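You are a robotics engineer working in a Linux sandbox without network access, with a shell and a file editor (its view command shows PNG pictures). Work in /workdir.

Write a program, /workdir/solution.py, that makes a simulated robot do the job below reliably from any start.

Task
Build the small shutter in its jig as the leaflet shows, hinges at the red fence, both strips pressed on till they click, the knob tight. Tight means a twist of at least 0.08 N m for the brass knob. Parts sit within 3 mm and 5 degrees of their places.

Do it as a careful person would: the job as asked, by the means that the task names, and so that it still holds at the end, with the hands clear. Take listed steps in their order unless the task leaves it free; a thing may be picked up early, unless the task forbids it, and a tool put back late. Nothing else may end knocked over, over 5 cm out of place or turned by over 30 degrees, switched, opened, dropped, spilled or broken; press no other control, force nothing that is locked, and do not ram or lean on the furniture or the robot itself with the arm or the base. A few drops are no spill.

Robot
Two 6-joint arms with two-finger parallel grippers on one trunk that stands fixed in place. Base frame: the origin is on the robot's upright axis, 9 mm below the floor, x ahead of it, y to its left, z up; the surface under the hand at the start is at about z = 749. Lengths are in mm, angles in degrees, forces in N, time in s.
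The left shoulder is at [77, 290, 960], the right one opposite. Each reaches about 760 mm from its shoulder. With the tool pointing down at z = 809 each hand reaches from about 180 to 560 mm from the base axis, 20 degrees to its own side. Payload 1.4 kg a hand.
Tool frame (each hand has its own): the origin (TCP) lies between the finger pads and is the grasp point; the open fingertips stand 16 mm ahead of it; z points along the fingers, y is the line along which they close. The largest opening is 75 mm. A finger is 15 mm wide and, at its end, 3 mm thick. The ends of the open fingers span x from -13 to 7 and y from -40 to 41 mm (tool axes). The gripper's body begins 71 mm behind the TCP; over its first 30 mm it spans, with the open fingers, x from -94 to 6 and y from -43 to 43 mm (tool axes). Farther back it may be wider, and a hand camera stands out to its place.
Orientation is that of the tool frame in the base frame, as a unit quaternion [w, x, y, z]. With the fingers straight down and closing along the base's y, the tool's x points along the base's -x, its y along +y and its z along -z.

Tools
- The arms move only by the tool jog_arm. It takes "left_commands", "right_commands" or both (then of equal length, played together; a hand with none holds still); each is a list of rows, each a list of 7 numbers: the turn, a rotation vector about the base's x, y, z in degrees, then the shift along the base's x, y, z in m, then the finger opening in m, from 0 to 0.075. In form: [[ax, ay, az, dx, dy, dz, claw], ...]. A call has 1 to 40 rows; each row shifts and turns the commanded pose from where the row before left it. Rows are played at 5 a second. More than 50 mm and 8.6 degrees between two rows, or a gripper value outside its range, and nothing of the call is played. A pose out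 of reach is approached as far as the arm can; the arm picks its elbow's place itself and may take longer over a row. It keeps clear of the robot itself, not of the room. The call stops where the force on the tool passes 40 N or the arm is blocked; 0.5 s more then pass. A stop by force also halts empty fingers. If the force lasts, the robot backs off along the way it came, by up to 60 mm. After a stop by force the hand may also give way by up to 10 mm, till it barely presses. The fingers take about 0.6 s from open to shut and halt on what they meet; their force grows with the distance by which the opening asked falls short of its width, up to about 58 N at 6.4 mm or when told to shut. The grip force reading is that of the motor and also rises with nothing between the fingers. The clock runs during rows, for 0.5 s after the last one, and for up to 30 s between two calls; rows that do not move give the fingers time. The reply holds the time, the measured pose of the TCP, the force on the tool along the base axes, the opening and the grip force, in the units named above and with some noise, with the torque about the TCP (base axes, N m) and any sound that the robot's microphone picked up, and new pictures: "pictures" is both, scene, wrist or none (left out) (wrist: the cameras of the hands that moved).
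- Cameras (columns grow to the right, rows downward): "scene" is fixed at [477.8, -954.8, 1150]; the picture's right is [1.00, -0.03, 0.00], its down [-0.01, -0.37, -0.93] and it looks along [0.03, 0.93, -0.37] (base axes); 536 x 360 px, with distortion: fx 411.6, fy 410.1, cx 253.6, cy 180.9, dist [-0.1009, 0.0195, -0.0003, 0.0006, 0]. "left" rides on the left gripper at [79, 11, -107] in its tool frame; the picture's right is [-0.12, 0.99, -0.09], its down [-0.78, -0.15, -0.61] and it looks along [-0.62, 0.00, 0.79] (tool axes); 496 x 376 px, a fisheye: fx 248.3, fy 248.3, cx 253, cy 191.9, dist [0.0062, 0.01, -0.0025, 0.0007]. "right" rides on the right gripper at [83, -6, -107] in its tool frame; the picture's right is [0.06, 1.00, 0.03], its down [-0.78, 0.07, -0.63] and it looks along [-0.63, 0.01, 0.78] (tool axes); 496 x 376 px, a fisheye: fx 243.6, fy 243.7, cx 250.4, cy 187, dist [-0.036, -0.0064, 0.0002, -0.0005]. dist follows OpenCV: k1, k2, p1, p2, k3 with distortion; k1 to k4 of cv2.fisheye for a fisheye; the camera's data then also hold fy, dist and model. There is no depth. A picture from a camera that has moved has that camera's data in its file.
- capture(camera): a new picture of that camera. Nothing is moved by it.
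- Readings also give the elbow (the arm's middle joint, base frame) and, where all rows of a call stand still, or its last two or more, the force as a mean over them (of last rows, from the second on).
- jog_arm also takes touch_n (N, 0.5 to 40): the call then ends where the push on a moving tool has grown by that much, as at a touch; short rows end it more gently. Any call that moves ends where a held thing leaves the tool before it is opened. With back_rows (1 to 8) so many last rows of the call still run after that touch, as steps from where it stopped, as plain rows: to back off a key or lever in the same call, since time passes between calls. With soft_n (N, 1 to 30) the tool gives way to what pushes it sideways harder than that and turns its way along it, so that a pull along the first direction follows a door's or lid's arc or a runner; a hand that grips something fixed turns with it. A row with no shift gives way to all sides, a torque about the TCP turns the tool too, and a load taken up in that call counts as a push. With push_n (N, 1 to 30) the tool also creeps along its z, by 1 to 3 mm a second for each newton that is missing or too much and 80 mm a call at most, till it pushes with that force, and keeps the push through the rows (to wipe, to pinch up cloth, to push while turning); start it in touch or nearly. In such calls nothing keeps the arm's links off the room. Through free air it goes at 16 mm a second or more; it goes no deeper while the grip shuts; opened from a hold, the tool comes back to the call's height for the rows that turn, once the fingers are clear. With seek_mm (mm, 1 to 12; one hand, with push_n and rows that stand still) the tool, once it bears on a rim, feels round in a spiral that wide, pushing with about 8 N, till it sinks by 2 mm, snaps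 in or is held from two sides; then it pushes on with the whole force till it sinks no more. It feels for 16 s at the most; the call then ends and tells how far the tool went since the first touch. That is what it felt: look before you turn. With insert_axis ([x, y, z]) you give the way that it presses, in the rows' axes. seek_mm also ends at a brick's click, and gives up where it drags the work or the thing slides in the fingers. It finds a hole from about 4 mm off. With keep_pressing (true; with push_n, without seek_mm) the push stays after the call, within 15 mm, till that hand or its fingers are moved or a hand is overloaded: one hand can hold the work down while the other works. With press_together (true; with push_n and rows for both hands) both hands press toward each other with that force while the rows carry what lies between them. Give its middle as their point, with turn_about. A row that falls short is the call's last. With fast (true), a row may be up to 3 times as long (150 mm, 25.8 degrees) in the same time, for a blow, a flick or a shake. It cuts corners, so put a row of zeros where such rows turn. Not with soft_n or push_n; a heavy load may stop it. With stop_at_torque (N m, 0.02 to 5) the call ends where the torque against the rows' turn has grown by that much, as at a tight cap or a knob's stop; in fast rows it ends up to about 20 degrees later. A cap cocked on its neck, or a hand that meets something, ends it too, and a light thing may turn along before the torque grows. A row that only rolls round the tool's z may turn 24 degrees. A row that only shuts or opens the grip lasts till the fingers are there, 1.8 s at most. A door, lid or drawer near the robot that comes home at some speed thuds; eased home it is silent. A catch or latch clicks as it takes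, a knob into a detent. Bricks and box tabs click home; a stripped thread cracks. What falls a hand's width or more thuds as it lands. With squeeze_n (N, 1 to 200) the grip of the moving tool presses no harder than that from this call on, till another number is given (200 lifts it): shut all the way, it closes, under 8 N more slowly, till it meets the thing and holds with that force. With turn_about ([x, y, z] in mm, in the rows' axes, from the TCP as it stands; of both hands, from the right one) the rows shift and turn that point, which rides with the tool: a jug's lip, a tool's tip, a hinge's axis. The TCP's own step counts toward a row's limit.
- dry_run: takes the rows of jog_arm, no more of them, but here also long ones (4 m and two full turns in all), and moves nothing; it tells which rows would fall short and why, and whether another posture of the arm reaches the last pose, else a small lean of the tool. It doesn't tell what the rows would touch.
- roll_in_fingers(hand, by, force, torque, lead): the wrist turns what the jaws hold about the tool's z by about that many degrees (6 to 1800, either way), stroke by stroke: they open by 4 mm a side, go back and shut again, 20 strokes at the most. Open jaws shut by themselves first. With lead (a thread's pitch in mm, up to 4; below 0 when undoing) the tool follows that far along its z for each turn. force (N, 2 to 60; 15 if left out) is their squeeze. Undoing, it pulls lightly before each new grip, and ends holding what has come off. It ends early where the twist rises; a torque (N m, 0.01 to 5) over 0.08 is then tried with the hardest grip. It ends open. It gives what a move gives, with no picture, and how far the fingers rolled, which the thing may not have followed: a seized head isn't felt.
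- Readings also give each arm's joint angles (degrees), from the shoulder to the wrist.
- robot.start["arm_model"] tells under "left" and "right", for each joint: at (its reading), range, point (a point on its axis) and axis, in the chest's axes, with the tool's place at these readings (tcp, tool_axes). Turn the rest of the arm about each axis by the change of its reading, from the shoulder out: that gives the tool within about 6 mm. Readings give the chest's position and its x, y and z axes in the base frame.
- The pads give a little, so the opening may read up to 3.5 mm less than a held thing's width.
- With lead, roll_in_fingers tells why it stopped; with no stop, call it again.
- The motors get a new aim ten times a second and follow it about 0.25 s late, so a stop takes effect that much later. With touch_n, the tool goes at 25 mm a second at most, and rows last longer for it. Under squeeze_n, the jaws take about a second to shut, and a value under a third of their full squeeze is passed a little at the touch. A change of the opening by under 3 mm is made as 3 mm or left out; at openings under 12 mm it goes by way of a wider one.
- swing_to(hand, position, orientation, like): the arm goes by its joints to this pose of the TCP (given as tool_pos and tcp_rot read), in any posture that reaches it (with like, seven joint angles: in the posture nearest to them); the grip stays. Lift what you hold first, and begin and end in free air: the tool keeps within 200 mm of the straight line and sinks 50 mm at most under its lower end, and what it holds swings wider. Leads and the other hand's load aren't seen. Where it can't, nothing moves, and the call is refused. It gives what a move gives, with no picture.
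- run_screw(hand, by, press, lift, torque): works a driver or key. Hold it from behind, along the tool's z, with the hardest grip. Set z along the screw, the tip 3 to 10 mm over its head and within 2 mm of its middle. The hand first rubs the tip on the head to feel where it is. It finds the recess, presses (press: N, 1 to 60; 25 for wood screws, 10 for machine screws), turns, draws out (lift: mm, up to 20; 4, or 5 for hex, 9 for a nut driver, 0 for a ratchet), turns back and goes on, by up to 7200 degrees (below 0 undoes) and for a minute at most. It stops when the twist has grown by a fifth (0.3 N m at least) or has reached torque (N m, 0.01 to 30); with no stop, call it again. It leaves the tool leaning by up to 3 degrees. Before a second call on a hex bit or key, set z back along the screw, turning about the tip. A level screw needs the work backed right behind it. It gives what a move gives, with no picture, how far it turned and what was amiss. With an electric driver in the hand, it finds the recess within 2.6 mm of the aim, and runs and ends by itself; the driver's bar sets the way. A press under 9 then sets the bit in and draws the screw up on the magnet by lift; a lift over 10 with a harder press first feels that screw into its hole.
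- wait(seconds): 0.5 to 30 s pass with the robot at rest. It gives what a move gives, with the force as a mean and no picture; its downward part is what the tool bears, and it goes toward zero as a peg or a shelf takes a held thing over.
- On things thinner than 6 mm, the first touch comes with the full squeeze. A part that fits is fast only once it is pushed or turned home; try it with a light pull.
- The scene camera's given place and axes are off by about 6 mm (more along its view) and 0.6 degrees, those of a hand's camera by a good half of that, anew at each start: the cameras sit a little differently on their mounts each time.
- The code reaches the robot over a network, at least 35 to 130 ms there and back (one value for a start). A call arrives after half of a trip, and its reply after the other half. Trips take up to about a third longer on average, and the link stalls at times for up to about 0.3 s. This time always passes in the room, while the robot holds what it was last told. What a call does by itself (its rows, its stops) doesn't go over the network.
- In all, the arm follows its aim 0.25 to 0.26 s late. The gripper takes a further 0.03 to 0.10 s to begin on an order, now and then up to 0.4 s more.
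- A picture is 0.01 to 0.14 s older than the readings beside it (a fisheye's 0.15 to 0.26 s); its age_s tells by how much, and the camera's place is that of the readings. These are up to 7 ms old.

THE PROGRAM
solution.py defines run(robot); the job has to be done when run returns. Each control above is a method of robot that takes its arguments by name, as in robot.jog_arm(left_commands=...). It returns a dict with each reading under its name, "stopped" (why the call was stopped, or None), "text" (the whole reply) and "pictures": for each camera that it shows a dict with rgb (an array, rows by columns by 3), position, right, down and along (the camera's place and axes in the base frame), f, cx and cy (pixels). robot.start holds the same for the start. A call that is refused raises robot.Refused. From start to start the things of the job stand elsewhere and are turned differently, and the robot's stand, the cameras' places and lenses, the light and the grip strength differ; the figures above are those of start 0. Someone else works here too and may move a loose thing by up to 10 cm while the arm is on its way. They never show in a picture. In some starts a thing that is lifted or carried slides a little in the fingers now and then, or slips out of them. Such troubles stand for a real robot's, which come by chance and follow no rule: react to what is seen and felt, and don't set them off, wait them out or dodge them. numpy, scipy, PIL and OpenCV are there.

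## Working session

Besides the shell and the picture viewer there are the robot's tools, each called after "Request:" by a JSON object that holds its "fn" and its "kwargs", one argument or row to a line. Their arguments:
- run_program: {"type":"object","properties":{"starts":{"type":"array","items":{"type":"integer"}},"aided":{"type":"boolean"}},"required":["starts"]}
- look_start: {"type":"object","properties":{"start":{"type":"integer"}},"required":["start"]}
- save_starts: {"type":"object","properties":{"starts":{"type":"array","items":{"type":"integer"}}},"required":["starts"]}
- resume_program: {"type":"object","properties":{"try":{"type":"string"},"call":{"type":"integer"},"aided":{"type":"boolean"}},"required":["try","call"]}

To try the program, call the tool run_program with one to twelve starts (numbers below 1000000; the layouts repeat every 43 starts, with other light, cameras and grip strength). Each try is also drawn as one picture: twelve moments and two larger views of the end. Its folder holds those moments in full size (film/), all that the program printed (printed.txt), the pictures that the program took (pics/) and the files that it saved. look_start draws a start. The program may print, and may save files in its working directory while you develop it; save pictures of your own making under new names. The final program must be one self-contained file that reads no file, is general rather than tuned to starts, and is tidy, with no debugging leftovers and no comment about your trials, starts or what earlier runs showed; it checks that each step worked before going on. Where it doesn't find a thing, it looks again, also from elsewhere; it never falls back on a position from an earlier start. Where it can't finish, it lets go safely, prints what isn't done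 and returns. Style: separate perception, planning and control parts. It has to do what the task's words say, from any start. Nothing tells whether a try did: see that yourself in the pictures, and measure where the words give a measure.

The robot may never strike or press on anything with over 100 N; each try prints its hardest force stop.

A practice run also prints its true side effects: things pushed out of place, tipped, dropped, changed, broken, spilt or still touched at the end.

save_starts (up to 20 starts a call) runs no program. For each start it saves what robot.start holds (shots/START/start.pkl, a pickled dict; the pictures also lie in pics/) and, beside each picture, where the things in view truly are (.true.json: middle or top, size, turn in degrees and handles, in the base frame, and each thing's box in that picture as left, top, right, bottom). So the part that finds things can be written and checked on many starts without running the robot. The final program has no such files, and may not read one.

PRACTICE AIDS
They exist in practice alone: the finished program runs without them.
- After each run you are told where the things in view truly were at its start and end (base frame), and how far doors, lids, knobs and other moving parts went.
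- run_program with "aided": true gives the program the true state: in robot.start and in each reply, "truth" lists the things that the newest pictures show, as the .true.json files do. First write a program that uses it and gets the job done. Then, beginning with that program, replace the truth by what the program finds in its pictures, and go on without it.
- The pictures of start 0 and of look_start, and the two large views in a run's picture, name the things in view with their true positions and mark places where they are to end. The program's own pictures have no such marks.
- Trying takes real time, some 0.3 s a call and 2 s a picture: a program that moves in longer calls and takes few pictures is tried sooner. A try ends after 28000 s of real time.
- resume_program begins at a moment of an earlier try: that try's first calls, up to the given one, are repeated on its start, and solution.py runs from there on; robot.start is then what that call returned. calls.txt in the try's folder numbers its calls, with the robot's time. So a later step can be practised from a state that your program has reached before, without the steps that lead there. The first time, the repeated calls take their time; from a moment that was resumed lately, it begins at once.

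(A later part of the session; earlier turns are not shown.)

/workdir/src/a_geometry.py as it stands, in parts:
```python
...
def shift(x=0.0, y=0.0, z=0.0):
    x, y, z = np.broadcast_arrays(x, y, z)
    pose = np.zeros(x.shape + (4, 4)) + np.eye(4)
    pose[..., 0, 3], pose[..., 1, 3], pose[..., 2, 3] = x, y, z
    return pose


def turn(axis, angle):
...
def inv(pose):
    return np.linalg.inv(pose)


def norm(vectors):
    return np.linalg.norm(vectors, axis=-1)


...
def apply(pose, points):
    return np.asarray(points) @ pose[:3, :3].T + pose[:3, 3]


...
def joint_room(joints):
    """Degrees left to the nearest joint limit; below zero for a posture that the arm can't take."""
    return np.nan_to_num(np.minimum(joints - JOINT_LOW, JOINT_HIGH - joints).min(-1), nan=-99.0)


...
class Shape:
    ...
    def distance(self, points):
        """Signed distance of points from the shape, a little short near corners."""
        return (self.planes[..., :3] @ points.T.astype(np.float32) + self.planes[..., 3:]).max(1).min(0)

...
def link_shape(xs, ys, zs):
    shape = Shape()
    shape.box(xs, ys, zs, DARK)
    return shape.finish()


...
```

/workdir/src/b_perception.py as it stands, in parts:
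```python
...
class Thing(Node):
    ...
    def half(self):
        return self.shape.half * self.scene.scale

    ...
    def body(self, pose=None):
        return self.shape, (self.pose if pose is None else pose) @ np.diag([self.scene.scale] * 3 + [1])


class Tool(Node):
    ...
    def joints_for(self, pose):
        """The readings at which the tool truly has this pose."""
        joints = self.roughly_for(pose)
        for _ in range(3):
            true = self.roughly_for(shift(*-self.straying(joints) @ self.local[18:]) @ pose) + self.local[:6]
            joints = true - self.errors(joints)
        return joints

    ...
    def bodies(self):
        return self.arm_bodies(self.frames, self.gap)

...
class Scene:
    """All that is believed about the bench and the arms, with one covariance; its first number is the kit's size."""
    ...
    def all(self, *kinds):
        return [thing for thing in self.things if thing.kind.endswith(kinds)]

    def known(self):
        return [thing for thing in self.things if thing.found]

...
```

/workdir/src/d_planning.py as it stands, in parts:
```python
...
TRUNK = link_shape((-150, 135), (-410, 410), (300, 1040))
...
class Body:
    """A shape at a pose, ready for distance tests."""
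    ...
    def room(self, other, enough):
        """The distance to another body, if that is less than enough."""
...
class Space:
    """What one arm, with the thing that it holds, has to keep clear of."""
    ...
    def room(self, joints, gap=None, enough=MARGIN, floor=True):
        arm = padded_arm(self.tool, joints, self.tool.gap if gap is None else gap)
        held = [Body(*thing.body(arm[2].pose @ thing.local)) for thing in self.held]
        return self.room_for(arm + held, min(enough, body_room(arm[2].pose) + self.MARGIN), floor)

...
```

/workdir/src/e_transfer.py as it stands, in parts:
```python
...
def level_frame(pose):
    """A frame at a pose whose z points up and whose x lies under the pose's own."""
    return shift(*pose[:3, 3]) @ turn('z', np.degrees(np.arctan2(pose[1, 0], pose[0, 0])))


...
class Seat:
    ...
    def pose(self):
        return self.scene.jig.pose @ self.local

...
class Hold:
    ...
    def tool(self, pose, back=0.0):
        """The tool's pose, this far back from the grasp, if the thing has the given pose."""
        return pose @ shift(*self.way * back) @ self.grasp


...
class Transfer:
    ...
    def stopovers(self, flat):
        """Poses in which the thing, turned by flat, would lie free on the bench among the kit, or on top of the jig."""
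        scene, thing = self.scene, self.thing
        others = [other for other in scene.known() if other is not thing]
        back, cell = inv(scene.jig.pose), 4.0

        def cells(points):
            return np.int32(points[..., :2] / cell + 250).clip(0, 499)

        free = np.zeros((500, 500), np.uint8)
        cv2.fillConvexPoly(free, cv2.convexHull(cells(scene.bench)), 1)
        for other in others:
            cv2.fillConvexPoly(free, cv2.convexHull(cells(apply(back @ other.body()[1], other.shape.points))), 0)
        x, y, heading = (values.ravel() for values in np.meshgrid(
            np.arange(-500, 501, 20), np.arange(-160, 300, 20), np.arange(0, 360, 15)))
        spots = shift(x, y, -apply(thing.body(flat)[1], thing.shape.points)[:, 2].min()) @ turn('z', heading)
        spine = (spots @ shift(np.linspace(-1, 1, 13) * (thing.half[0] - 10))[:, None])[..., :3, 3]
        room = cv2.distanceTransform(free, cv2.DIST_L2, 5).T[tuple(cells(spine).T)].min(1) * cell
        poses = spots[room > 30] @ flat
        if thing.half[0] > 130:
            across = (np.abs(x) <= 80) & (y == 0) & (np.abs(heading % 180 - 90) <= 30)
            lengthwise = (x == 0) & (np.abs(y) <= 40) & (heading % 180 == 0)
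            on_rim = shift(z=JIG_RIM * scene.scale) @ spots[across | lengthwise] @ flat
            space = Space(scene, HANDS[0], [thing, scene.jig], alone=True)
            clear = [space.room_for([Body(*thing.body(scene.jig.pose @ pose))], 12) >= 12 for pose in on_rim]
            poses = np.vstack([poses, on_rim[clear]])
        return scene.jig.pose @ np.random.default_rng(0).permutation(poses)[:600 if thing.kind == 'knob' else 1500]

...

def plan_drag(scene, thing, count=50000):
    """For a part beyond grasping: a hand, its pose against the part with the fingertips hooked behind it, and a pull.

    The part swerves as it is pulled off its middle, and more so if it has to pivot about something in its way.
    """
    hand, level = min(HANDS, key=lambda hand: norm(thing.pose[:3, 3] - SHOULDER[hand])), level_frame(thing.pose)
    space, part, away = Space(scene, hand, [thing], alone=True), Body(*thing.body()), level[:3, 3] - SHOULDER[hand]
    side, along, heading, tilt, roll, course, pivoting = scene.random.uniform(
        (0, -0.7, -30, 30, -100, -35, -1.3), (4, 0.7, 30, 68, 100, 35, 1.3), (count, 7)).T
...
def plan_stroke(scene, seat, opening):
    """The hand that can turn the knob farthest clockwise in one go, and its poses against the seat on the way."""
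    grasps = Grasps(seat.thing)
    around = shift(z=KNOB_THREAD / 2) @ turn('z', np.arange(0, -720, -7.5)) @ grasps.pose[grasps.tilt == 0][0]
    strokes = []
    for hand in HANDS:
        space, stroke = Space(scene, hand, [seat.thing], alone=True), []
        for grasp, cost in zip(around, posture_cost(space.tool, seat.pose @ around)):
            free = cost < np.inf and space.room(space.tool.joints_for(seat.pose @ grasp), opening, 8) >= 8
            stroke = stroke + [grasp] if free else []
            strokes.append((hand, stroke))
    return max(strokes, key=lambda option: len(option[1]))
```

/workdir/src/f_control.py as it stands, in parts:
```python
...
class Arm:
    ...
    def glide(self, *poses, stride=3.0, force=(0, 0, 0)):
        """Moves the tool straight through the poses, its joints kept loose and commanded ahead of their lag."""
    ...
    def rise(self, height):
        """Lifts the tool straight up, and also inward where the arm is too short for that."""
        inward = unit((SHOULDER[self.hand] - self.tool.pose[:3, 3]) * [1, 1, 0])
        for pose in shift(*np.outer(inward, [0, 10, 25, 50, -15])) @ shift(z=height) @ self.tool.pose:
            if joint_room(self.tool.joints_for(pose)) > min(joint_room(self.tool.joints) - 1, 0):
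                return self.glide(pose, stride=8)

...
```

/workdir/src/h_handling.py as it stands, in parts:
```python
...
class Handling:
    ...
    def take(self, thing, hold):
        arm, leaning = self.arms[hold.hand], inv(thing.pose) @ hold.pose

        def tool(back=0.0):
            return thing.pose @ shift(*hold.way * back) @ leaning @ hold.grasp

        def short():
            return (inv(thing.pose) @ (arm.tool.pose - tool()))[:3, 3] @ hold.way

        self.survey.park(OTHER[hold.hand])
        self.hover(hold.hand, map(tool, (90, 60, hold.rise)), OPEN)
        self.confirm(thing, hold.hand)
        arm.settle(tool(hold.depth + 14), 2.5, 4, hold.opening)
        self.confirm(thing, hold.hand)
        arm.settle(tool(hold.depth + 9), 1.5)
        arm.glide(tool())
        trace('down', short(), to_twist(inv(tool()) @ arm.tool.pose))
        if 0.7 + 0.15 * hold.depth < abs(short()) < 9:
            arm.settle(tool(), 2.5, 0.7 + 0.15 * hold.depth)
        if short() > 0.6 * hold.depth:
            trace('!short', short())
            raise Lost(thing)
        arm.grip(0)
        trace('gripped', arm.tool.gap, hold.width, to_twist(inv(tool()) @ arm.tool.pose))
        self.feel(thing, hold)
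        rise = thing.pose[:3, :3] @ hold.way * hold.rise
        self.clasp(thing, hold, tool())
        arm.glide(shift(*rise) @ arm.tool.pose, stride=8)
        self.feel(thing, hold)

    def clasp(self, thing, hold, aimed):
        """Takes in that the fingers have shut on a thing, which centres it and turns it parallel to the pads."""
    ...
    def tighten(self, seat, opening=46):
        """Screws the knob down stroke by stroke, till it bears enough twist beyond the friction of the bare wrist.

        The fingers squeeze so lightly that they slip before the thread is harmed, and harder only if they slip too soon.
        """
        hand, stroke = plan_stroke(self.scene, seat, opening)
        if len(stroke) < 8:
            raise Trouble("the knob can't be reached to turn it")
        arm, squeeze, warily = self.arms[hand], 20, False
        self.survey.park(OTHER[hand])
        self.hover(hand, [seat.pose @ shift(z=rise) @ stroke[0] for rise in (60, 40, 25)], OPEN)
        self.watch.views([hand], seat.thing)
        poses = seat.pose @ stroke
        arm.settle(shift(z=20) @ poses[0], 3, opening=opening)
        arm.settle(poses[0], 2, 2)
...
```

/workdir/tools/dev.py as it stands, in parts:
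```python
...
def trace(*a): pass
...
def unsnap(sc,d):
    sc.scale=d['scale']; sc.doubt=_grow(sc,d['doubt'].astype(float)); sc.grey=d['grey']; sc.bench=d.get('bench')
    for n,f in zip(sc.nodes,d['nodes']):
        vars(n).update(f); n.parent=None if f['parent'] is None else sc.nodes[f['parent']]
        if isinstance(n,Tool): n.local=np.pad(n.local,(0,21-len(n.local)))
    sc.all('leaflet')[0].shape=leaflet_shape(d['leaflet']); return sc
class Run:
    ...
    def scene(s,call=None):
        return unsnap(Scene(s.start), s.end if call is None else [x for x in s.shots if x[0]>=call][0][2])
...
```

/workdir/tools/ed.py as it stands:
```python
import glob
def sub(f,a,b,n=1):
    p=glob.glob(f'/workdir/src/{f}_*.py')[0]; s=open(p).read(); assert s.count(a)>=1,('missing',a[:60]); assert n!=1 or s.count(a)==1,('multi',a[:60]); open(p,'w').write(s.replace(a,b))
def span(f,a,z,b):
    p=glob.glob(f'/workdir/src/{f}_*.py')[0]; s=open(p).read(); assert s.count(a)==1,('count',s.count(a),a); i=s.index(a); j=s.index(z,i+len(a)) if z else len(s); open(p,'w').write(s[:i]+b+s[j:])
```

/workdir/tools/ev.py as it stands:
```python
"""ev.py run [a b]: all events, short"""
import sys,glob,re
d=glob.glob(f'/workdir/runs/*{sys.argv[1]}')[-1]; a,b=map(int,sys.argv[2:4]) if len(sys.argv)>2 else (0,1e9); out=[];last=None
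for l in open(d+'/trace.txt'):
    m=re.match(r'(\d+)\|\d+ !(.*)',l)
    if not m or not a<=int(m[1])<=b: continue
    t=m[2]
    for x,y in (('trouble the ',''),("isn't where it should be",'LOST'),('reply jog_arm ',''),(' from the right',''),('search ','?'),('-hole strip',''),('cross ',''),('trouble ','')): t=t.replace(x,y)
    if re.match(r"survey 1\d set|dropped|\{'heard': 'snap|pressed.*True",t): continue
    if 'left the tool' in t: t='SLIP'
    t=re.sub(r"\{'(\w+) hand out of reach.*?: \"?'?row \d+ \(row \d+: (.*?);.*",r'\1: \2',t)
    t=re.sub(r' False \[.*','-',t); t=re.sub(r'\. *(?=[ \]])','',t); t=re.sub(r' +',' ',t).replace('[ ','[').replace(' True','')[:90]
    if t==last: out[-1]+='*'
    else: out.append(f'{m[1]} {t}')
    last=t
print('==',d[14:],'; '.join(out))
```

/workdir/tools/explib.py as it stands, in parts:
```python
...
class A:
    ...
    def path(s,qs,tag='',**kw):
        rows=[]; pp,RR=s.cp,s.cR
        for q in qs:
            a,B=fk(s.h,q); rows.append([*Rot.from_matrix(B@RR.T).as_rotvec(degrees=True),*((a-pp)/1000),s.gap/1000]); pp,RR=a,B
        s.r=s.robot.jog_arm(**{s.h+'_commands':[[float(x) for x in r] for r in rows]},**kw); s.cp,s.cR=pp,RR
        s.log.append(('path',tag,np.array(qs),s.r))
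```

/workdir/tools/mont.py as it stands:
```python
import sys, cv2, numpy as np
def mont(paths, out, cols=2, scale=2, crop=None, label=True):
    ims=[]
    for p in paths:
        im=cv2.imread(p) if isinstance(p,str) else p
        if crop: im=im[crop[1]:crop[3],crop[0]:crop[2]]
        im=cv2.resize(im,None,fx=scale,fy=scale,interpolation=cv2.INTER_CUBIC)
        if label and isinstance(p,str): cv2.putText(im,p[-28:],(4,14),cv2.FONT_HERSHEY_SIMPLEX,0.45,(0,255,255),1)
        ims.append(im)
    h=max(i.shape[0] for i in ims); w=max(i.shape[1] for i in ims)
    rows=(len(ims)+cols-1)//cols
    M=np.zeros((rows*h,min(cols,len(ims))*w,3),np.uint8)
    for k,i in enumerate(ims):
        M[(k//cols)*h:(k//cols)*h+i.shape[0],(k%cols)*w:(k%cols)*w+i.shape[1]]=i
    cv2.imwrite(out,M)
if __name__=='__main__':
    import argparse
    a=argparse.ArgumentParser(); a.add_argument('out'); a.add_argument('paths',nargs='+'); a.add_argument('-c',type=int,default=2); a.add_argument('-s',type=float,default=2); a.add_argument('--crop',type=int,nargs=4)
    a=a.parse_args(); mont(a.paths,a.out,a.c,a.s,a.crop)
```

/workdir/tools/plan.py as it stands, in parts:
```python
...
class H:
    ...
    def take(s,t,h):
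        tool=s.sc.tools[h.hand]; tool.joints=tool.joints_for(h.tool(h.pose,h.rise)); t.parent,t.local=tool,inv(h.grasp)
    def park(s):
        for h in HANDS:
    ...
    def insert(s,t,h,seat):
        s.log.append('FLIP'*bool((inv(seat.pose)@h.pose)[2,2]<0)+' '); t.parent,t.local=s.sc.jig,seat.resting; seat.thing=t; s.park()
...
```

View /workdir/view/o.png

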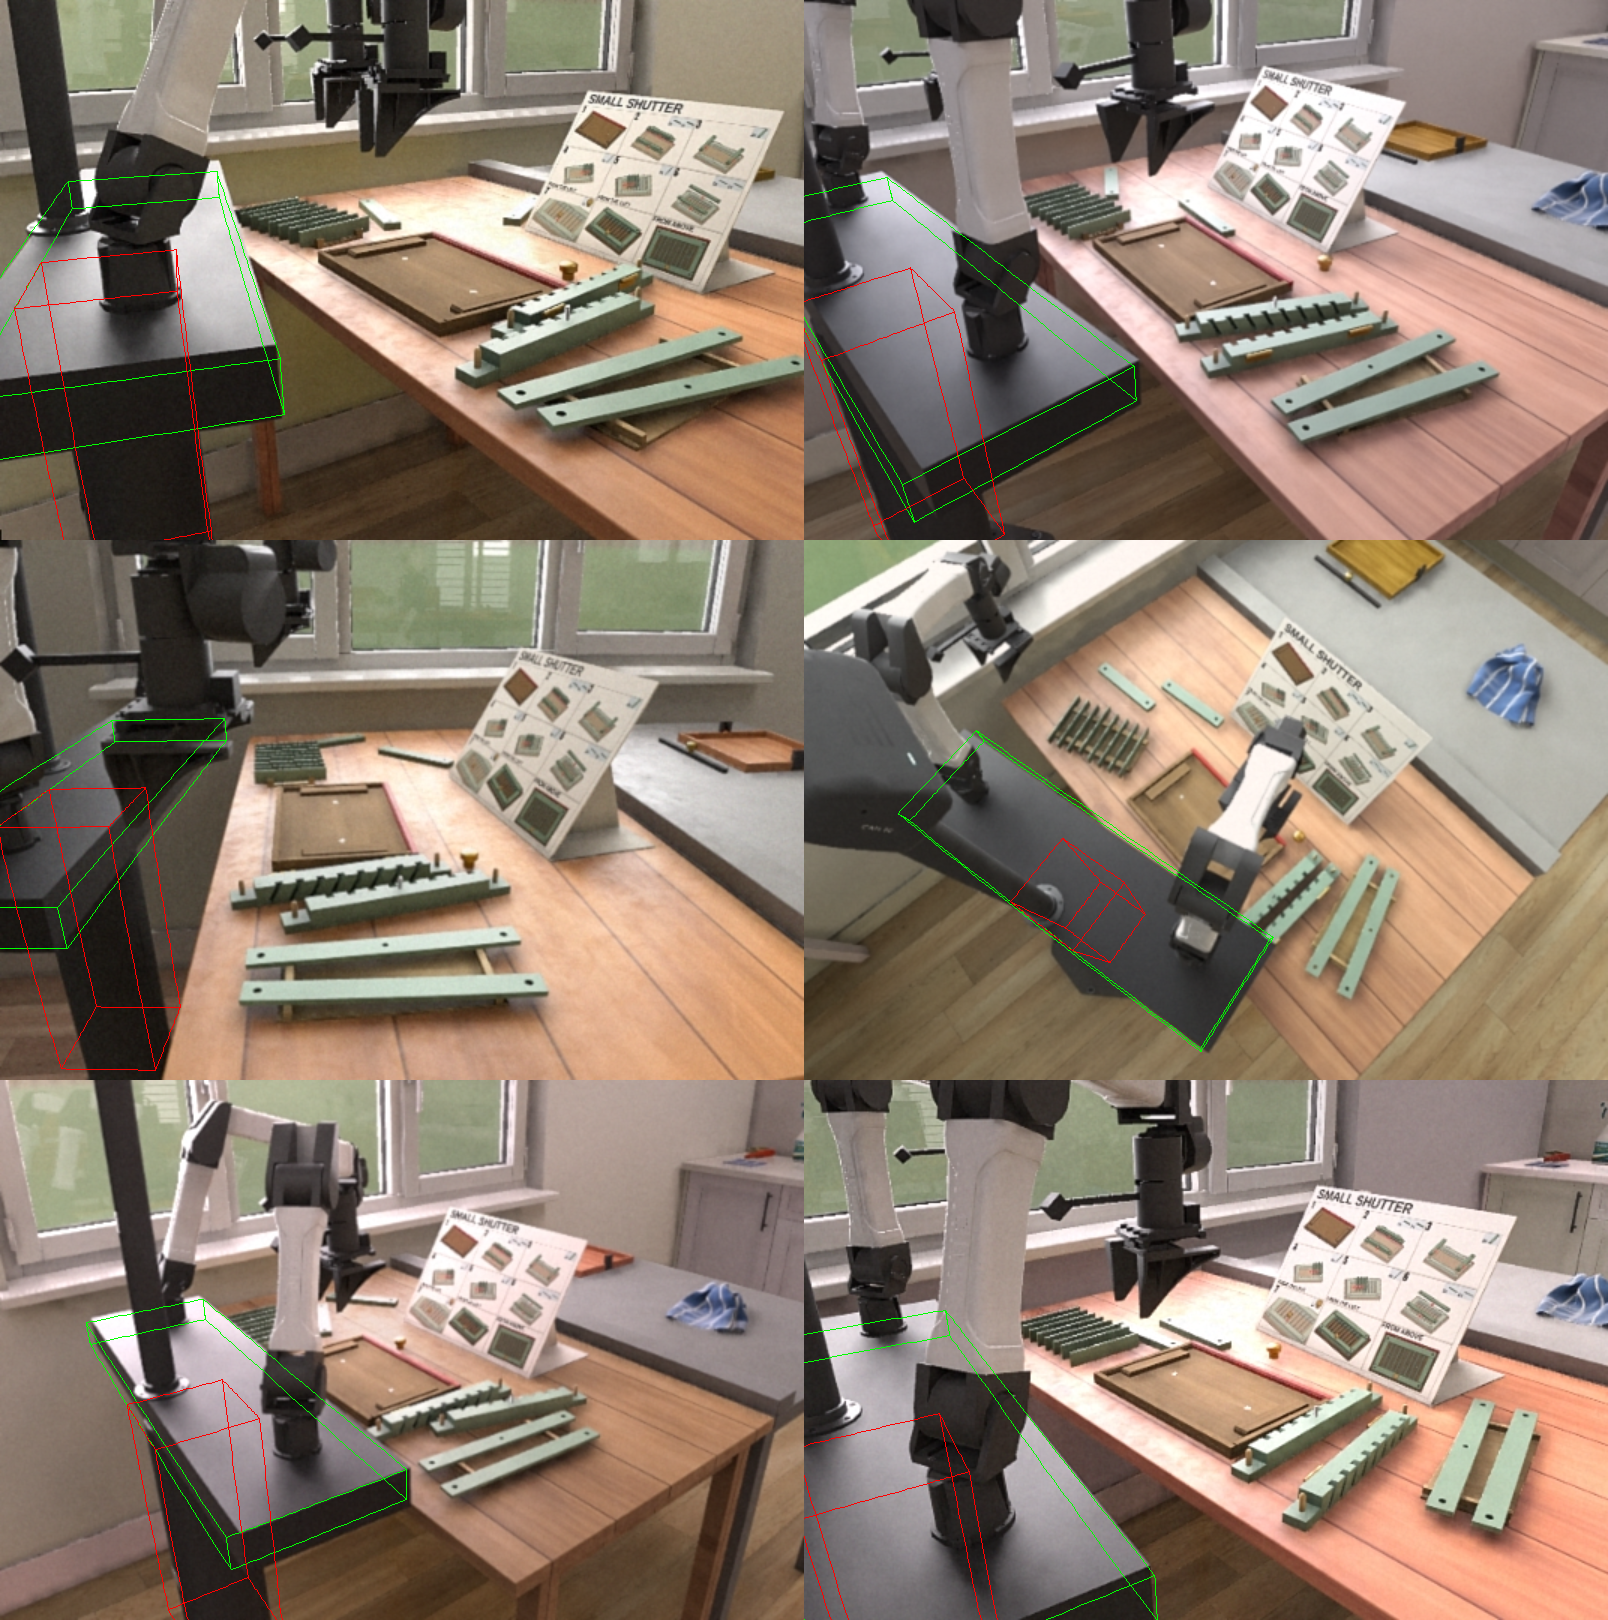

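```bash
cd /workdir && cat > /tmp/t2.py <<'EOF'
exec(open('/workdir/tools/dev.py').read())
PL=Body(link_shape((-90,170),(-420,420),(790,840)),shift())
for name in sys.argv[1:]:
    R=Run(name); out=[]; sc=Scene(R.start)
    for c in sorted(R.snaps):
        unsnap(sc,R.snaps[c])
        for t in sc.things:
            if t.held:
                d=PL.shape.distance(apply(t.body()[1],t.shape.points)).min()
                if d<2: r=R.calls[c-1][2]; out.append('%d %s %.0f %s'%(c,t.kind[:5],d,r.get(t.parent.hand+'_contact_force','')))
    print(name,out,flush=True)
EOF
timeout 500 python3 /tmp/t2.py 038_start34 036_start17 036_start2 037_start26 038_start39 038_start31;  awk -F'|' '$1>30 && $1<62' runs/038_start34/trace.txt | cut -c1-170 | grep -v fixed
```

```text
038_start34 []
036_start17 []
036_start2 []
037_start26 []
038_start39 []
038_start31 []
31|83 sight hinged stile [ 36.  35. 133. 123.] [ 0.32  0.13 -0.01 -0.   -0.    0.04]
31|83 sight hinged stile [ 36.  36. 133. 123.] [ 0.45  0.16 -0.01 -0.01 -0.    0.03]
32|87 settle right 122.00 [-1.68 -0.43  0.27] -0.06
33|87 sight hinged stile [31. 30. 78. 71.] [-0.36 -0.29  0.02 -0.01  0.01  0.1 ]
33|87 sight hinged stile [31. 30. 78. 71.] [-0.43 -0.32  0.02 -0.02  0.01  0.11]
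34|90 settle right 122.00 [ 0.09 -0.38 -0.65] -0.25
35|93 down 0.92 [ 0.54  0.01 -0.84 -0.01 -0.09 -0.02]
36|94 gripped 30.60 31.03 [ 0.56  0.33 -0.97 -0.12 -0.08 -0.02]
37|96 moves [np.float64(0.3)]
37|96 move hinged stile 0.31 True right right False True
41|105 sight hinged stile [ 54.  10. 204.  48.] [ 0.51  0.38 -0.65 -0.08  0.73  0.67]
41|105 sight hinged stile [ 50.  45. 154. 111.] [-2.37  0.21 -0.76  0.35 13.06 -0.25]
42|109 settle right 79.00 [-1.14  1.44 -4.37] -0.00
43|112 settle right 79.00 [-0.74  0.3  -3.2 ] 0.00
44|114 settle right 79.00 [ 0.66  0.23 -1.78] 0.22
46|114 sight hinged stile [ 53.  51. 192. 151.] [ 0.01 -0.08 -0.28 -0.09 -0.06 -0.01]
46|114 sight hinged stile [ 53.  51. 193. 156.] [-0.   -0.1  -0.69 -0.13 -0.1  -0.01]
46|114 lined 1.79 [-1.28 -1.12 -2.68 -1.28  0.78 -2.8 ] [0.46 0.38 0.53 0.49 0.16 0.12]
47|117 settle right 79.00 [1.1  0.57 0.06] -0.02
48|120 settle right 79.00 [ 1.44  0.47 -1.62] -0.15
49|122 settle right 79.00 [ 0.55  0.04 -0.14] -0.07
51|122 sight hinged stile [ 52.  51. 190. 155.] [ 0.04 -0.   -0.03  0.03 -0.06  0.01]
51|122 sight hinged stile [ 53.  51. 191. 156.] [ 0.08 -0.01 -0.12  0.04 -0.1   0.01]
51|122 lined 0.82 [ 0.14  0.81 -0.29  0.14  0.39 -0.21] [0.39 0.32 0.46 0.43 0.15 0.1 ]
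52|125 inserted [-0.28  0.19  2.18 -0.29 -0.39  1.61]
53|128 inserted [0.47 0.86 1.23 0.47 0.38 0.9 ]
55|128 sight hinged stile [ 51.  46. 167. 133.] [-0.04  0.01 -0.06 -0.01 -0.04  0.  ]
55|128 sight hinged stile [ 52.  47. 167. 133.] [-0.09  0.   -0.49 -0.03 -0.14 -0.01]
55|128 in hinged stile right [0.1 0.5 1.  0.1 0.3 0.7]
55|128 inserted [0.13 0.52 0.97 0.13 0.3  0.69]
60|133 sight hinged stile [104.  98. 309. 265.] [-0.02  0.1   0.02 -0.   -0.03  0.02]
60|133 sight hinged stile [ 98.  92. 308. 261.] [-0.19 -0.14 -0.77  0.15 -0.16  0.05]
60|133 sits hinged stile [104.  98. 309. 265.] [-0.   0.  -0.1 -0.   0.1  0.1]
60|133 moves [np.float64(4.2)]
60|133 move studded stile 4.19 False right right False True
```

```bash
cd /workdir && cat src/f_control.py; grep -n "def link_shape" -A8 src/*.py; grep -n "def mark_bench" -A10 src/*.py; grep -n "TRUNK" src/*.py
```

```text
# ======================================================================================================================
# Control: moving soft arms with sticky joints
# ======================================================================================================================

LAG = np.array([0.3, 0.85, 0.5, 0.25, 0.38, 0.36])
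SHAKE = LAG * [1, 1, -1, 1, 1, 1]
STIFFNESS = np.radians([80, 80, 80, 11, 11, 11])
FULL_SQUEEZE = 200
FADING = np.linspace(1.8, 0.6, 8) * (-1) ** np.arange(8)


class Trouble(Exception):
    """A step didn't work out; the job looks again and tries anew."""


class Lost(Trouble):
    """A thing isn't where it was believed to be."""

    def __init__(self, thing):
        super().__init__("the %s isn't where it should be" % thing.kind)
        self.thing = thing


class Arm:
    """Moves one arm. Its aim is the posture that it would come to rest in if its joints had no friction."""

    def __init__(self, robot, scene, hand):
        self.robot, self.scene, self.hand, self.tool = robot, scene, hand, scene.tools[hand]
        self.aim, self.opening, self.reply, self.heard = self.tool.joints, OPEN, robot.start, ''

    def take(self, reply):
        self.reply = reply
        self.heard += str(reply.get('heard', ''))
        for hand, tool in self.scene.tools.items():
            tool.follow(read_joints(hand, reply), reply[hand + '_finger_gap'])

    def rows(self, postures):
        """Rows for jog_arm that lead through the postures, each with the posture that it ends in."""
        rows, last = [], self.aim
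        for joints in postures:
            before, after = forward(self.hand, last), forward(self.hand, joints)
            step = np.r_[to_twist(after @ inv(before))[3:], (after - before)[:3, 3] / 1000]
            parts = int(max(norm(step[:3]) / 8.3, norm(step[3:]) / 0.048)) + 1
            row = [*map(float, step / parts), float(self.opening / 1000)]
            rows += [(row, reached) for reached in np.linspace(last, joints, parts + 1)[1:]]
            last = joints
        return rows

    def play(self, postures, opening=None, **options):
        """Commands the postures one after the other. Tells whether the arm went through them all."""
        self.opening = self.opening if opening is None else min(opening, OPEN)
        rows = self.rows(postures)
        for first in range(0, len(rows), 40):
            commands, reached = zip(*rows[first:first + 40])
            self.take(self.robot.jog_arm(**{self.hand + '_commands': list(commands)}, **options))
            self.aim = reached[-1]
            if self.reply['stopped'] or any('out of reach' in key for key in self.reply):
                trace('stopped', self.hand, self.reply['stopped'], {k: v for k, v in self.reply.items() if 'reach' in k})
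                self.aim = self.tool.joints
                return False
        return True

    def travel(self, route, opening=None):
        """Follows a route through free air and waits till the arm is at rest."""
        if route is None:
            raise Trouble('no free way for the %s arm' % self.hand)
        stops = [self.aim, *route]
        postures = [joints for pair in zip(stops, stops[1:]) for joints in between(self.hand, *pair, 32, 7)]
        if not self.play(postures + postures[-1:] * 2, opening):
            raise Trouble('the %s arm was stopped on its way' % self.hand)
        self.aim = np.clip(self.aim, self.tool.joints - LAG - 1.2, self.tool.joints + LAG + 1.2)

    def shake(self, goal, opening=None):
        """Moves to a posture and shakes the joints loose there with a fading to and fro."""
        shaken = [goal + SHAKE * share for share in FADING]
        if not self.play(between(self.hand, self.aim, goal, 12, 5) + shaken + [goal], opening):
            raise Trouble('the %s arm met something' % self.hand)

    def settle(self, pose, sideways=1.0, upward=3.0, opening=None):
        """Brings the tool to a pose in free air, within the tolerances if it can, and learns from what it misses by."""
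        goal = self.reaching(pose)
        wanted = forward(self.hand, goal)
        for gain in (0.45, 0.35, 0.3, 0.3):
            self.shake(goal, opening)
            self.aim = goal + gain * (self.tool.joints - goal)
            reached = forward(self.hand, self.tool.joints)
            off, turned = (reached - wanted)[:3, 3], to_twist(reached @ inv(wanted))[5]
            trace('settle', self.hand, goal[2].round(), off, turned)
            if norm([*off[:2], 2 * turned]) < sideways and abs(off[2]) < upward:
                return

    def reaching(self, pose, slack=2.5):
        joints = self.tool.joints_for(pose)
        if joint_room(joints) < -slack:
            raise Trouble('out of reach of the %s arm' % self.hand)
        return joints

    def strain(self, joints, force):
        """How far past a posture the joints have to be told to go for the fingertips to press with a force in N."""
        frames = joint_frames(self.hand, joints)
        rates = (adjoint(shift(*-apply(frames[6], [0, 0, FINGERTIP]))) @ joint_twists(frames))[:3]
        return np.degrees(rates.T @ force) / 1000 / STIFFNESS

    def glide(self, *poses, stride=3.0, force=(0, 0, 0)):
        """Moves the tool straight through the poses, its joints kept loose and commanded ahead of their lag."""
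        postures, last = [], self.tool.joints
        for start, pose in zip((self.tool.pose, *poses), poses):
            way, goal = to_twist(inv(start) @ pose), self.reaching(pose)
            count = int(max(norm(way[:3]), 2 * norm(way[3:])) / stride) + 2
            ahead, last = LAG * np.clip((goal - last) / 0.25, -1, 1), goal
            postures += [self.reaching(start @ from_twist(way * share), 6) + 0.5 * ahead
                         for share in np.sin(np.linspace(0, np.pi / 2, count + 1)[1:]) ** 2]
        postures = [joints + 0.7 * SHAKE * (-1) ** k for k, joints in enumerate(postures + [last + 0.3 * ahead] * 2)]
        return self.play([joints + self.strain(joints, force) for joints in postures + [last]])

    def bear(self, joints, forces):
        """Presses at a posture with one force after the other, the joints kept loose. Gives the tool's place."""
        ahead = LAG * np.clip(self.strain(joints, [0, 0, -10]), -1, 1) * [0, 1, 1, 0, 0, 0]
        shakes = np.outer([*(-1) ** np.arange(len(forces) - 1), 0], SHAKE)
        self.play([joints + (ahead + shake) / 2 + self.strain(joints, force) for shake, force in zip(shakes, forces)])
        return self.tool.pose[:3, 3]

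    def feel_in(self, pose, rows=74):
        """Bears down lightly at a pose while a growing sideways force goes round, so that a peg finds its hole.

        Tells whether the tool is then held from both sides.
        """
        joints, down = self.reaching(pose), np.array([0, 0, -3.0])
        across = 2.4 * turn('z', joints[0])[:3, 1]
        around = turn('z', 57 * np.arange(-rows, 0))[:, :3, :3] @ np.linspace(across / 8 + 0.4 * down, across + down, rows)[..., None]
        ends = self.bear(joints, [*around[..., 0], *[down + across] * 6]), self.bear(joints, [down, *[down - across] * 6])
        middle = self.bear(joints, [down] * 5)
        trace('felt', joints[2].round(), norm(np.subtract(*ends)[:2]), *[end - pose[:3, 3] for end in (*ends, middle)])
        return norm(np.subtract(*ends)[:2]) < 10 and norm((middle - pose[:3, 3])[:2]) < 7

    def rise(self, height):
        """Lifts the tool straight up, and also inward where the arm is too short for that."""
        inward = unit((SHOULDER[self.hand] - self.tool.pose[:3, 3]) * [1, 1, 0])
        for pose in shift(*np.outer(inward, [0, 10, 25, 50, -15])) @ shift(z=height) @ self.tool.pose:
            if joint_room(self.tool.joints_for(pose)) > min(joint_room(self.tool.joints) - 1, 0):
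                return self.glide(pose, stride=8)

    def push(self, force, rows=4):
        """Leans on what the hand or its load touches with a force in N, and lets up again. Gives the force read."""
        rest = self.tool.joints
        strain, rising = self.strain(rest, force), np.linspace(0, 1, int(norm(force) / 3) + 2)[1:]
        self.play([rest + strain * share for share in rising] + [rest + strain + SHAKE * (-1) ** k for k in range(rows)]
                  + [rest + strain])
        felt = np.array(self.reply[self.hand + '_contact_force'])
        trace('pushed', force, felt, self.tool.joints - rest)
        self.play(list(np.linspace(self.aim, self.tool.joints, len(rising) // 2 + 2)[1:]))
        return felt

    def twist(self, poses):
        """Turns what the hand holds through the poses, bearing down lightly. Gives the torque read against the turn."""
        self.play([joints + self.strain(joints, [0, 0, -2]) for joints in map(self.reaching, poses)])
        return self.reply[self.hand + '_wrist_torque'][2]

    def grip(self, opening, squeeze=FULL_SQUEEZE):
        self.play([self.aim] * (2 if squeeze == FULL_SQUEEZE else 5), opening, squeeze_n=squeeze)
        return self.tool.gap

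    def look(self):
        tools = self.scene.tools.items()
        return View(self.hand, self.robot.capture(camera=self.hand)['pictures'][self.hand],
                    {hand: tool.joints for hand, tool in tools}, {hand: tool.gap for hand, tool in tools})
src/a_geometry.py:350:def link_shape(xs, ys, zs):
src/a_geometry.py-351-    shape = Shape()
src/a_geometry.py-352-    shape.box(xs, ys, zs, DARK)
src/a_geometry.py-353-    return shape.finish()
src/a_geometry.py-354-
src/a_geometry.py-355-
src/a_geometry.py-356-SHAPES = {
src/a_geometry.py-357-    'hinged stile': stile_shape(True),
src/a_geometry.py-358-    'studded stile': stile_shape(False),
src/b_perception.py:245:    def mark_bench(self):
src/b_perception.py-246-        """Notes the outline of all that is known, in the jig's frame: within it there surely is bench."""
src/b_perception.py-247-        points = np.vstack([apply(inv(self.jig.pose) @ thing.body()[1], thing.shape.points) for thing in self.known()])
src/b_perception.py-248-        self.bench = points[ConvexHull(points[:, :2]).vertices]
src/b_perception.py-249-
src/b_perception.py-250-    # ---- the filter
src/b_perception.py-251-
src/b_perception.py-252-    def enrol(self, node, spread):
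src/b_perception.py-253-        block = slice(len(self.doubt), len(self.doubt) + len(spread))
src/b_perception.py-254-        self.doubt = np.pad(self.doubt, (0, len(spread)))
src/b_perception.py-255-        self.doubt[block, block] = np.diag(np.square(spread))
src/d_planning.py:7:TRUNK = link_shape((-150, 135), (-410, 410), (300, 1040))
src/d_planning.py:62:        self.bodies.append(Body(TRUNK, shift(), -self.MARGIN))
```

```bash
cd /workdir && cat > /tmp/e.py <<'EOF'
import sys; sys.path.insert(0,'tools')
from ed import *
sub('d',"TRUNK = link_shape((-150, 135), (-410, 410), (300, 1040))\n","""SHELF = Body(link_shape((-90, 170), (-420, 420), (790, 840)), shift())
""".replace("SHELF = Body(link_shape((-90, 170), (-420, 420), (790, 840)), shift())","SHELF = link_shape((-90, 170), (-420, 420), (790, 840))")+"""TRUNK = [link_shape((-90, 135), (y - 90, y + 90), (840 if y else 300, 1040)) for y in (-300, 0, 300)]
""")
sub('d',"        self.bodies.append(Body(TRUNK, shift(), -self.MARGIN))\n","        self.bodies += [Body(SHELF, shift())] + [Body(shape, shift(), -self.MARGIN) for shape in TRUNK]\n")
sub('d',"TRUNK = [link_shape((-90, 135), (y - 90, y + 90), (840 if y else 300, 1040)) for y in (-300, 0, 300)]","TRUNK = [link_shape((-90, 100), (-100, 100), (300, 1040)),\n         *[link_shape((-15, 135), (y - 80, y + 80), (840, 1040)) for y in (-300, 300)]]")
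sub('e',"""        for other in others:
            cv2.fillConvexPoly(free, cv2.convexHull(cells(apply(back @ other.body()[1], other.shape.points))), 0)
""","""        for shape, pose in others + [(SHELF, shift())]:
            cv2.fillConvexPoly(free, cv2.convexHull(cells(apply(back @ pose, shape.points))), 0)
""")
sub('e',"others = [other for other in scene.known() if other is not thing]","others = [other.body() for other in scene.known() if other is not thing]")
sub('e','''def plan_drag(''','''def plan_lift(thing, rise):
    """The moves that lift a part. One that reaches under the robot's shelf is tipped a little and drawn out first."""
    points = apply(thing.body()[1], thing.shape.points)
    under = points[(np.abs(points[:, :2]) < SHELF.high[:2] + 8).all(1)]
    if not len(under):
        return [shift(*rise)]
    frame = level_frame(thing.pose) @ turn('z', 180 * (thing.pose[0, 0] < 0)) @ shift(-thing.half[0])
    first = np.clip(SHELF.low[2] - under[:, 2].max() - 10, 0, rise[2])
    tipped = shift(z=first) @ frame @ turn('y', -6) @ inv(frame)
    out = shift(*frame[:3, 0] * (SHELF.high[0] + 16 - under[:, 0].min()) / max(frame[0, 0], 0.5)) @ tipped
    trace('!drawn out', thing.kind, first, norm((out - tipped)[:3, 3]))
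    return [tipped, out, shift(z=rise[2] - first) @ out]


def plan_drag(''')
sub('h',"""        rise = thing.pose[:3, :3] @ hold.way * hold.rise
        self.clasp(thing, hold, tool())
        arm.glide(shift(*rise) @ arm.tool.pose, stride=8)
""","""        lift = plan_lift(thing, thing.pose[:3, :3] @ hold.way * hold.rise)
        self.clasp(thing, hold, tool())
        arm.glide(*lift @ arm.tool.pose, stride=8)
""")
sub('e',"space.room(space.tool.joints_for(seat.pose @ grasp), opening, 8) >= 8","space.room(space.tool.joints_for(seat.pose @ grasp), opening, 5) >= 5")
sub('h',"if len(stroke) < 8:","if len(stroke) < 5:")
EOF
python3 /tmp/e.py && python3 - <<'EOF'
import re
p='/workdir/tools/plan.py'; s=open(p).read()
s=s.replace("""        tool=s.sc.tools[h.hand]; tool.joints=tool.joints_for(h.tool(h.pose,h.rise)); t.parent,t.local=tool,inv(h.grasp)
""","""        tool=s.sc.tools[h.hand]; L=[] if t.held else plan_lift(t,t.pose[:3,:3]@h.way*h.rise); tool.joints=tool.joints_for(h.tool(h.pose,h.rise)); t.parent,t.local=tool,inv(h.grasp)
        if len(L)>1:
            J=tool.joints_for(np.array(L)@h.tool(h.pose)); sp=Space(s.sc,h.hand); s.log.append('[OUT j%s r%s]'%(joint_room(J).round(),[round(sp.room(j,h.width,floor=False)) for j in J if np.isfinite(j).all()])); tool.joints=J[-1]
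""")
open(p,'w').write(s)
EOF
(timeout 280 python3 tools/plan.py 34 2 10 17 7 & timeout 280 python3 tools/plan.py 18 26 19 39; wait)
```

```text
Traceback (most recent call last):
  File "/workdir/tools/plan.py", line 36, in <module>
    if os.path.exists(f'/workdir/data/scene_{s}.pkl'): t0=time.time(); print(s,simulate(layout(int(s))),'%.0fs'%(time.time()-t0),flush=True)
                                                                               ~~~~~~~~^^^^^^^^^^^^^^^^
  File "/workdir/tools/plan.py", line 30, in simulate
    try: j.advance(step)
         ~~~~~~~~~^^^^^^
  File "/workdir/src/i_job.py", line 87, in advance
    return self.make(min(filter(None, moves), key=lambda move: (not self.in_the_way(move.thing), move.cost)))
           ~~~~~~~~~^^^^^^^^^^^^^^^^^^^^^^^^^^^^^^^^^^^^^^^^^^^^^^^^^^^^^^^^^^^^^^^^^^^^^^^^^^^^^^^^^^^^^^^^^
  File "/workdir/tools/plan.py", line 25, in mk
    make(m)
    ~~~~^^^
  File "/workdir/src/i_job.py", line 101, in make
    self.handling.take(move.thing, move.take)
    ~~~~~~~~~~~~~~~~~~^^^^^^^^^^^^^^^^^^^^^^^
  File "/workdir/tools/plan.py", line 8, in take
    J=tool.joints_for(np.array(L)@h.tool(h.pose)); sp=Space(s.sc,h.hand); s.log.append('[OUT j%s r%s]'%(joint_room(J).round(),[round(sp.room(j,h.width,floor=False)) for j in J if np.isfinite(j).all()])); tool.joints=J[-1]
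  File "/workdir/src/b_perception.py", line 160, in joints_for
    true = self.roughly_for(shift(*-self.straying(joints) @ self.local[18:]) @ pose) + self.local[:6]
                                    ~~~~~~~~~~~~~^^^^^^^^
  File "/workdir/src/b_perception.py", line 147, in straying
    return turn('z', joints[0])[:3, :3] * np.interp(joints[2], (22, 28, 40, 56), (1.4, 1, 0.45, 0))
           ~~~~~~~~~~~~~~~~~~~~~~~~~~~~~^~~~~~~~~~~~~~~~~~~~~~~~~~~~~~~~~~~~~~~~~~~~~~~~~~~~~~~~~~~
ValueError: operands could not be broadcast together with shapes (3,3,4) (6,) 
Traceback (most recent call last):
  File "/workdir/tools/plan.py", line 36, in <module>
    if os.path.exists(f'/workdir/data/scene_{s}.pkl'): t0=time.time(); print(s,simulate(layout(int(s))),'%.0fs'%(time.time()-t0),flush=True)
                                                                               ~~~~~~~~^^^^^^^^^^^^^^^^
  File "/workdir/tools/plan.py", line 30, in simulate
    try: j.advance(step)
         ~~~~~~~~~^^^^^^
  File "/workdir/src/i_job.py", line 87, in advance
    return self.make(min(filter(None, moves), key=lambda move: (not self.in_the_way(move.thing), move.cost)))
           ~~~~~~~~~^^^^^^^^^^^^^^^^^^^^^^^^^^^^^^^^^^^^^^^^^^^^^^^^^^^^^^^^^^^^^^^^^^^^^^^^^^^^^^^^^^^^^^^^^
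  File "/workdir/tools/plan.py", line 25, in mk
    make(m)
    ~~~~^^^
  File "/workdir/src/i_job.py", line 101, in make
    self.handling.take(move.thing, move.take)
    ~~~~~~~~~~~~~~~~~~^^^^^^^^^^^^^^^^^^^^^^^
  File "/workdir/tools/plan.py", line 8, in take
    J=tool.joints_for(np.array(L)@h.tool(h.pose)); sp=Space(s.sc,h.hand); s.log.append('[OUT j%s r%s]'%(joint_room(J).round(),[round(sp.room(j,h.width,floor=False)) for j in J if np.isfinite(j).all()])); tool.joints=J[-1]
  File "/workdir/src/b_perception.py", line 160, in joints_for
    true = self.roughly_for(shift(*-self.straying(joints) @ self.local[18:]) @ pose) + self.local[:6]
                                    ~~~~~~~~~~~~~^^^^^^^^
  File "/workdir/src/b_perception.py", line 147, in straying
    return turn('z', joints[0])[:3, :3] * np.interp(joints[2], (22, 28, 40, 56), (1.4, 1, 0.45, 0))
           ~~~~~~~~~~~~~~~~~~~~~~~~~~~~~^~~~~~~~~~~~~~~~~~~~~~~~~~~~~~~~~~~~~~~~~~~~~~~~~~~~~~~~~~~
ValueError: operands could not be broadcast together with shapes (3,3,4) (6,) 
```

```bash
cd /workdir && sed -i 's/J=tool.joints_for(np.array(L)@h.tool(h.pose));/J=np.array([tool.joints_for(l@h.tool(h.pose)) for l in L]);/' tools/plan.py
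(timeout 280 python3 tools/plan.py 34 2 10 17 7 2>&1 | tail -8 & timeout 280 python3 tools/plan.py 18 26 19 39 2>&1 | tail -8; wait)
```

```text
34 hi2[OUT j[10. 36. 37.] r[6, 13, 16]] st4[OUT j[11. 37. 36.] r[6, 16, 16]] cr1 cr9_cr2 sl37x>FLIP sl22 sl16 sl9 sl5 sl4 sl3 sl3 tw1 th4 kn1 stroke14 17s
2 kn10_hi9_hi1 st22_st10 cr1 cr5 sl6 sl5 sl5 sl3 sl5 sl4 sl4[OUT j[12. 21. 22.] r[5, 2, 16]] sl3 th8 tw19_tw10 kn1 stroke32 16s
10 kn7_st6_st1 hi7_hi1 cr3 DRAG76 cr9 sl8 sl6 sl5 sl4 sl4 sl3 sl2 sl2 tw1 th1 kn1 stroke31 20s
17 hi5 st6[OUT j[13. 20. 22.] r[8, 16, 16]]_st1 cr1 DRAG66 cr10_cr1 sl3 sl3 sl2 sl2 sl1 sl1 sl1 sl1 th1 tw1 kn1 stroke32 14s
7 hi1 st1 cr1 cr10_cr1 sl2 sl2 sl2 sl7 sl7 sl4 sl4 sl3 tw1 th1 kn1 stroke26 24s
18 st2[OUT j[12. 28. 31.] r[2, 16, 16]] hi2 cr1 cr20_cr3 sl2 sl2 sl8 sl6 sl5 sl3 sl3 sl2 tw1 th1 kn1 stroke27 18s
26 hi1[OUT j[13. 17. 17.] r[11, 16, 16]] st6[OUT j[14. 26. 27.] r[8, 16, 16]]_st1 cr1 cr5 sl5 sl3 sl3 sl2 sl2 sl1 sl1 sl1 th1[OUT j[23. 30. 31.] r[8, 12, 13]] tw2[OUT j[25. 41. 41.] r[7, 16, 16]] kn3 stroke24 6s
19 st6_st1 hi6_hi1 cr1 cr12_cr1 sl9 sl6 sl5 sl4 sl3 sl3 sl2 sl2 tw1 th1[OUT j[30. 33. 34.] r[10, 15, 15]] kn2 stroke32 19s
39 kn7_st2 hi4 cr1 cr18> sl8 sl8 sl7 sl6 sl5 sl3 sl3 sl3 th1 tw3 kn1 stroke32 49s
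```

```bash
cd /workdir; python3 tools/ev.py 038_start34 440 660 | cut -c1-2500; awk -F'|' '$1>575 && $1<612' runs/038_start34/trace.txt | cut -c1-150 | grep -v "fixed\|settle"
```

```text
== 038_start34 489 SLIP; 489 gap 0.00 30.97; 489 two LOST; 498 ?two 4 [393 -178 787] [-0.01 -0 1]; 505 ?two 7 [394 -181 788] [-0 0.03 1]; 514 SLIP; 514 gap 0.00 30.97; 514 two LOST; 523 ?two 4 [316 -536 762] [0 0.17 0.99]; 529 ?two 7 [316 -537 762] [0 -0.07 1]; 538 SLIP; 538 right arm was stopped on its way; 547 ?two 4 [303 -476 749] [-0 0 1]; 553 ?two 7 [302 -476 749] [-0 -0 1]; 597 pressed two 38 False; 598 two didn't click; 610 pressed two 38 False; 611 two didn't click; 623 pressed two 38 False; 624 two didn't click; 636 pressed two 38 False; 637 two didn't click; 649 pressed two 38 False; 650 two didn't click
576|1298 inserted [-0.22 -0.41  0.65 -0.22 -0.47  0.12]
576|1298 inserted [-0.22 -0.41  0.65 -0.22 -0.47  0.12]
578|1298 sight two-hole strip [102.  84.  36.  26.] [ 0.13 -0.    0.08 -0.08 -0.09  0.01]
578|1298 sight two-hole strip [102.  84.  36.  27.] [ 0.53  0.    0.21 -0.01 -0.18  0.01]
578|1298 in two-hole strip right [-0.8 -0.6  0.8 -0.8 -0.1  0.3]
578|1298 inserted [-0.75 -0.57  0.81 -0.75 -0.12  0.3 ]
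583|1303 sight two-hole strip [163. 160.  55.  48.] [ 0.06 -0.2  -0.01 -0.01 -0.02  0.05]
583|1303 sight two-hole strip [184. 162.  54.  47.] [ 0.72 -0.04 -1.05 -2.32 -0.16 -0.  ]
583|1303 sits two-hole strip [163. 160.  55.  48.] [ 0.1 -0.3 -0.1  0.1 -0.1  0. ]
590|1323 pushed [  0   0 -14] [ 1.1 -1.2 11. ] [-0.14  0.4   0.38  0.29  0.67 -0.1 ]
592|1327 pushed [  0   0 -22] [ 2.2 -0.4 18. ] [ 0.1   0.39  0.33 -0.01  0.29 -0.1 ]
594|1333 pushed [  0   0 -30] [ 0.9 -0.2 24.3] [ 0.05  0.53  0.69 -0.32  0.48 -0.1 ]
596|1339 pushed [  0   0 -38] [-0.5  0.8 30. ] [ 0.12  1.13  0.94 -0.62  0.58  0.  ]
597|1341 !pressed two-hole strip 38 False
598|1343 !trouble the two-hole strip didn't click
603|1353 pushed [  0   0 -14] [-1.4 -0.8 11.7] [ 0.05  0.19  0.51 -0.09  0.52 -0.  ]
605|1357 pushed [  0   0 -22] [ 0.3  0.7 18.2] [-0.01  0.1   0.71 -0.39  0.4  -0.  ]
607|1363 pushed [  0   0 -30] [ 1.  -0.2 26.1] [-0.02  0.53  0.71 -0.36  0.3  -0.11]
609|1369 pushed [  0   0 -38] [ 0.2 -0.3 30.4] [-0.06  1.29  0.73 -0.27  0.38 -0.1 ]
610|1371 !pressed two-hole strip 38 False
611|1373 !trouble the two-hole strip didn't click
```

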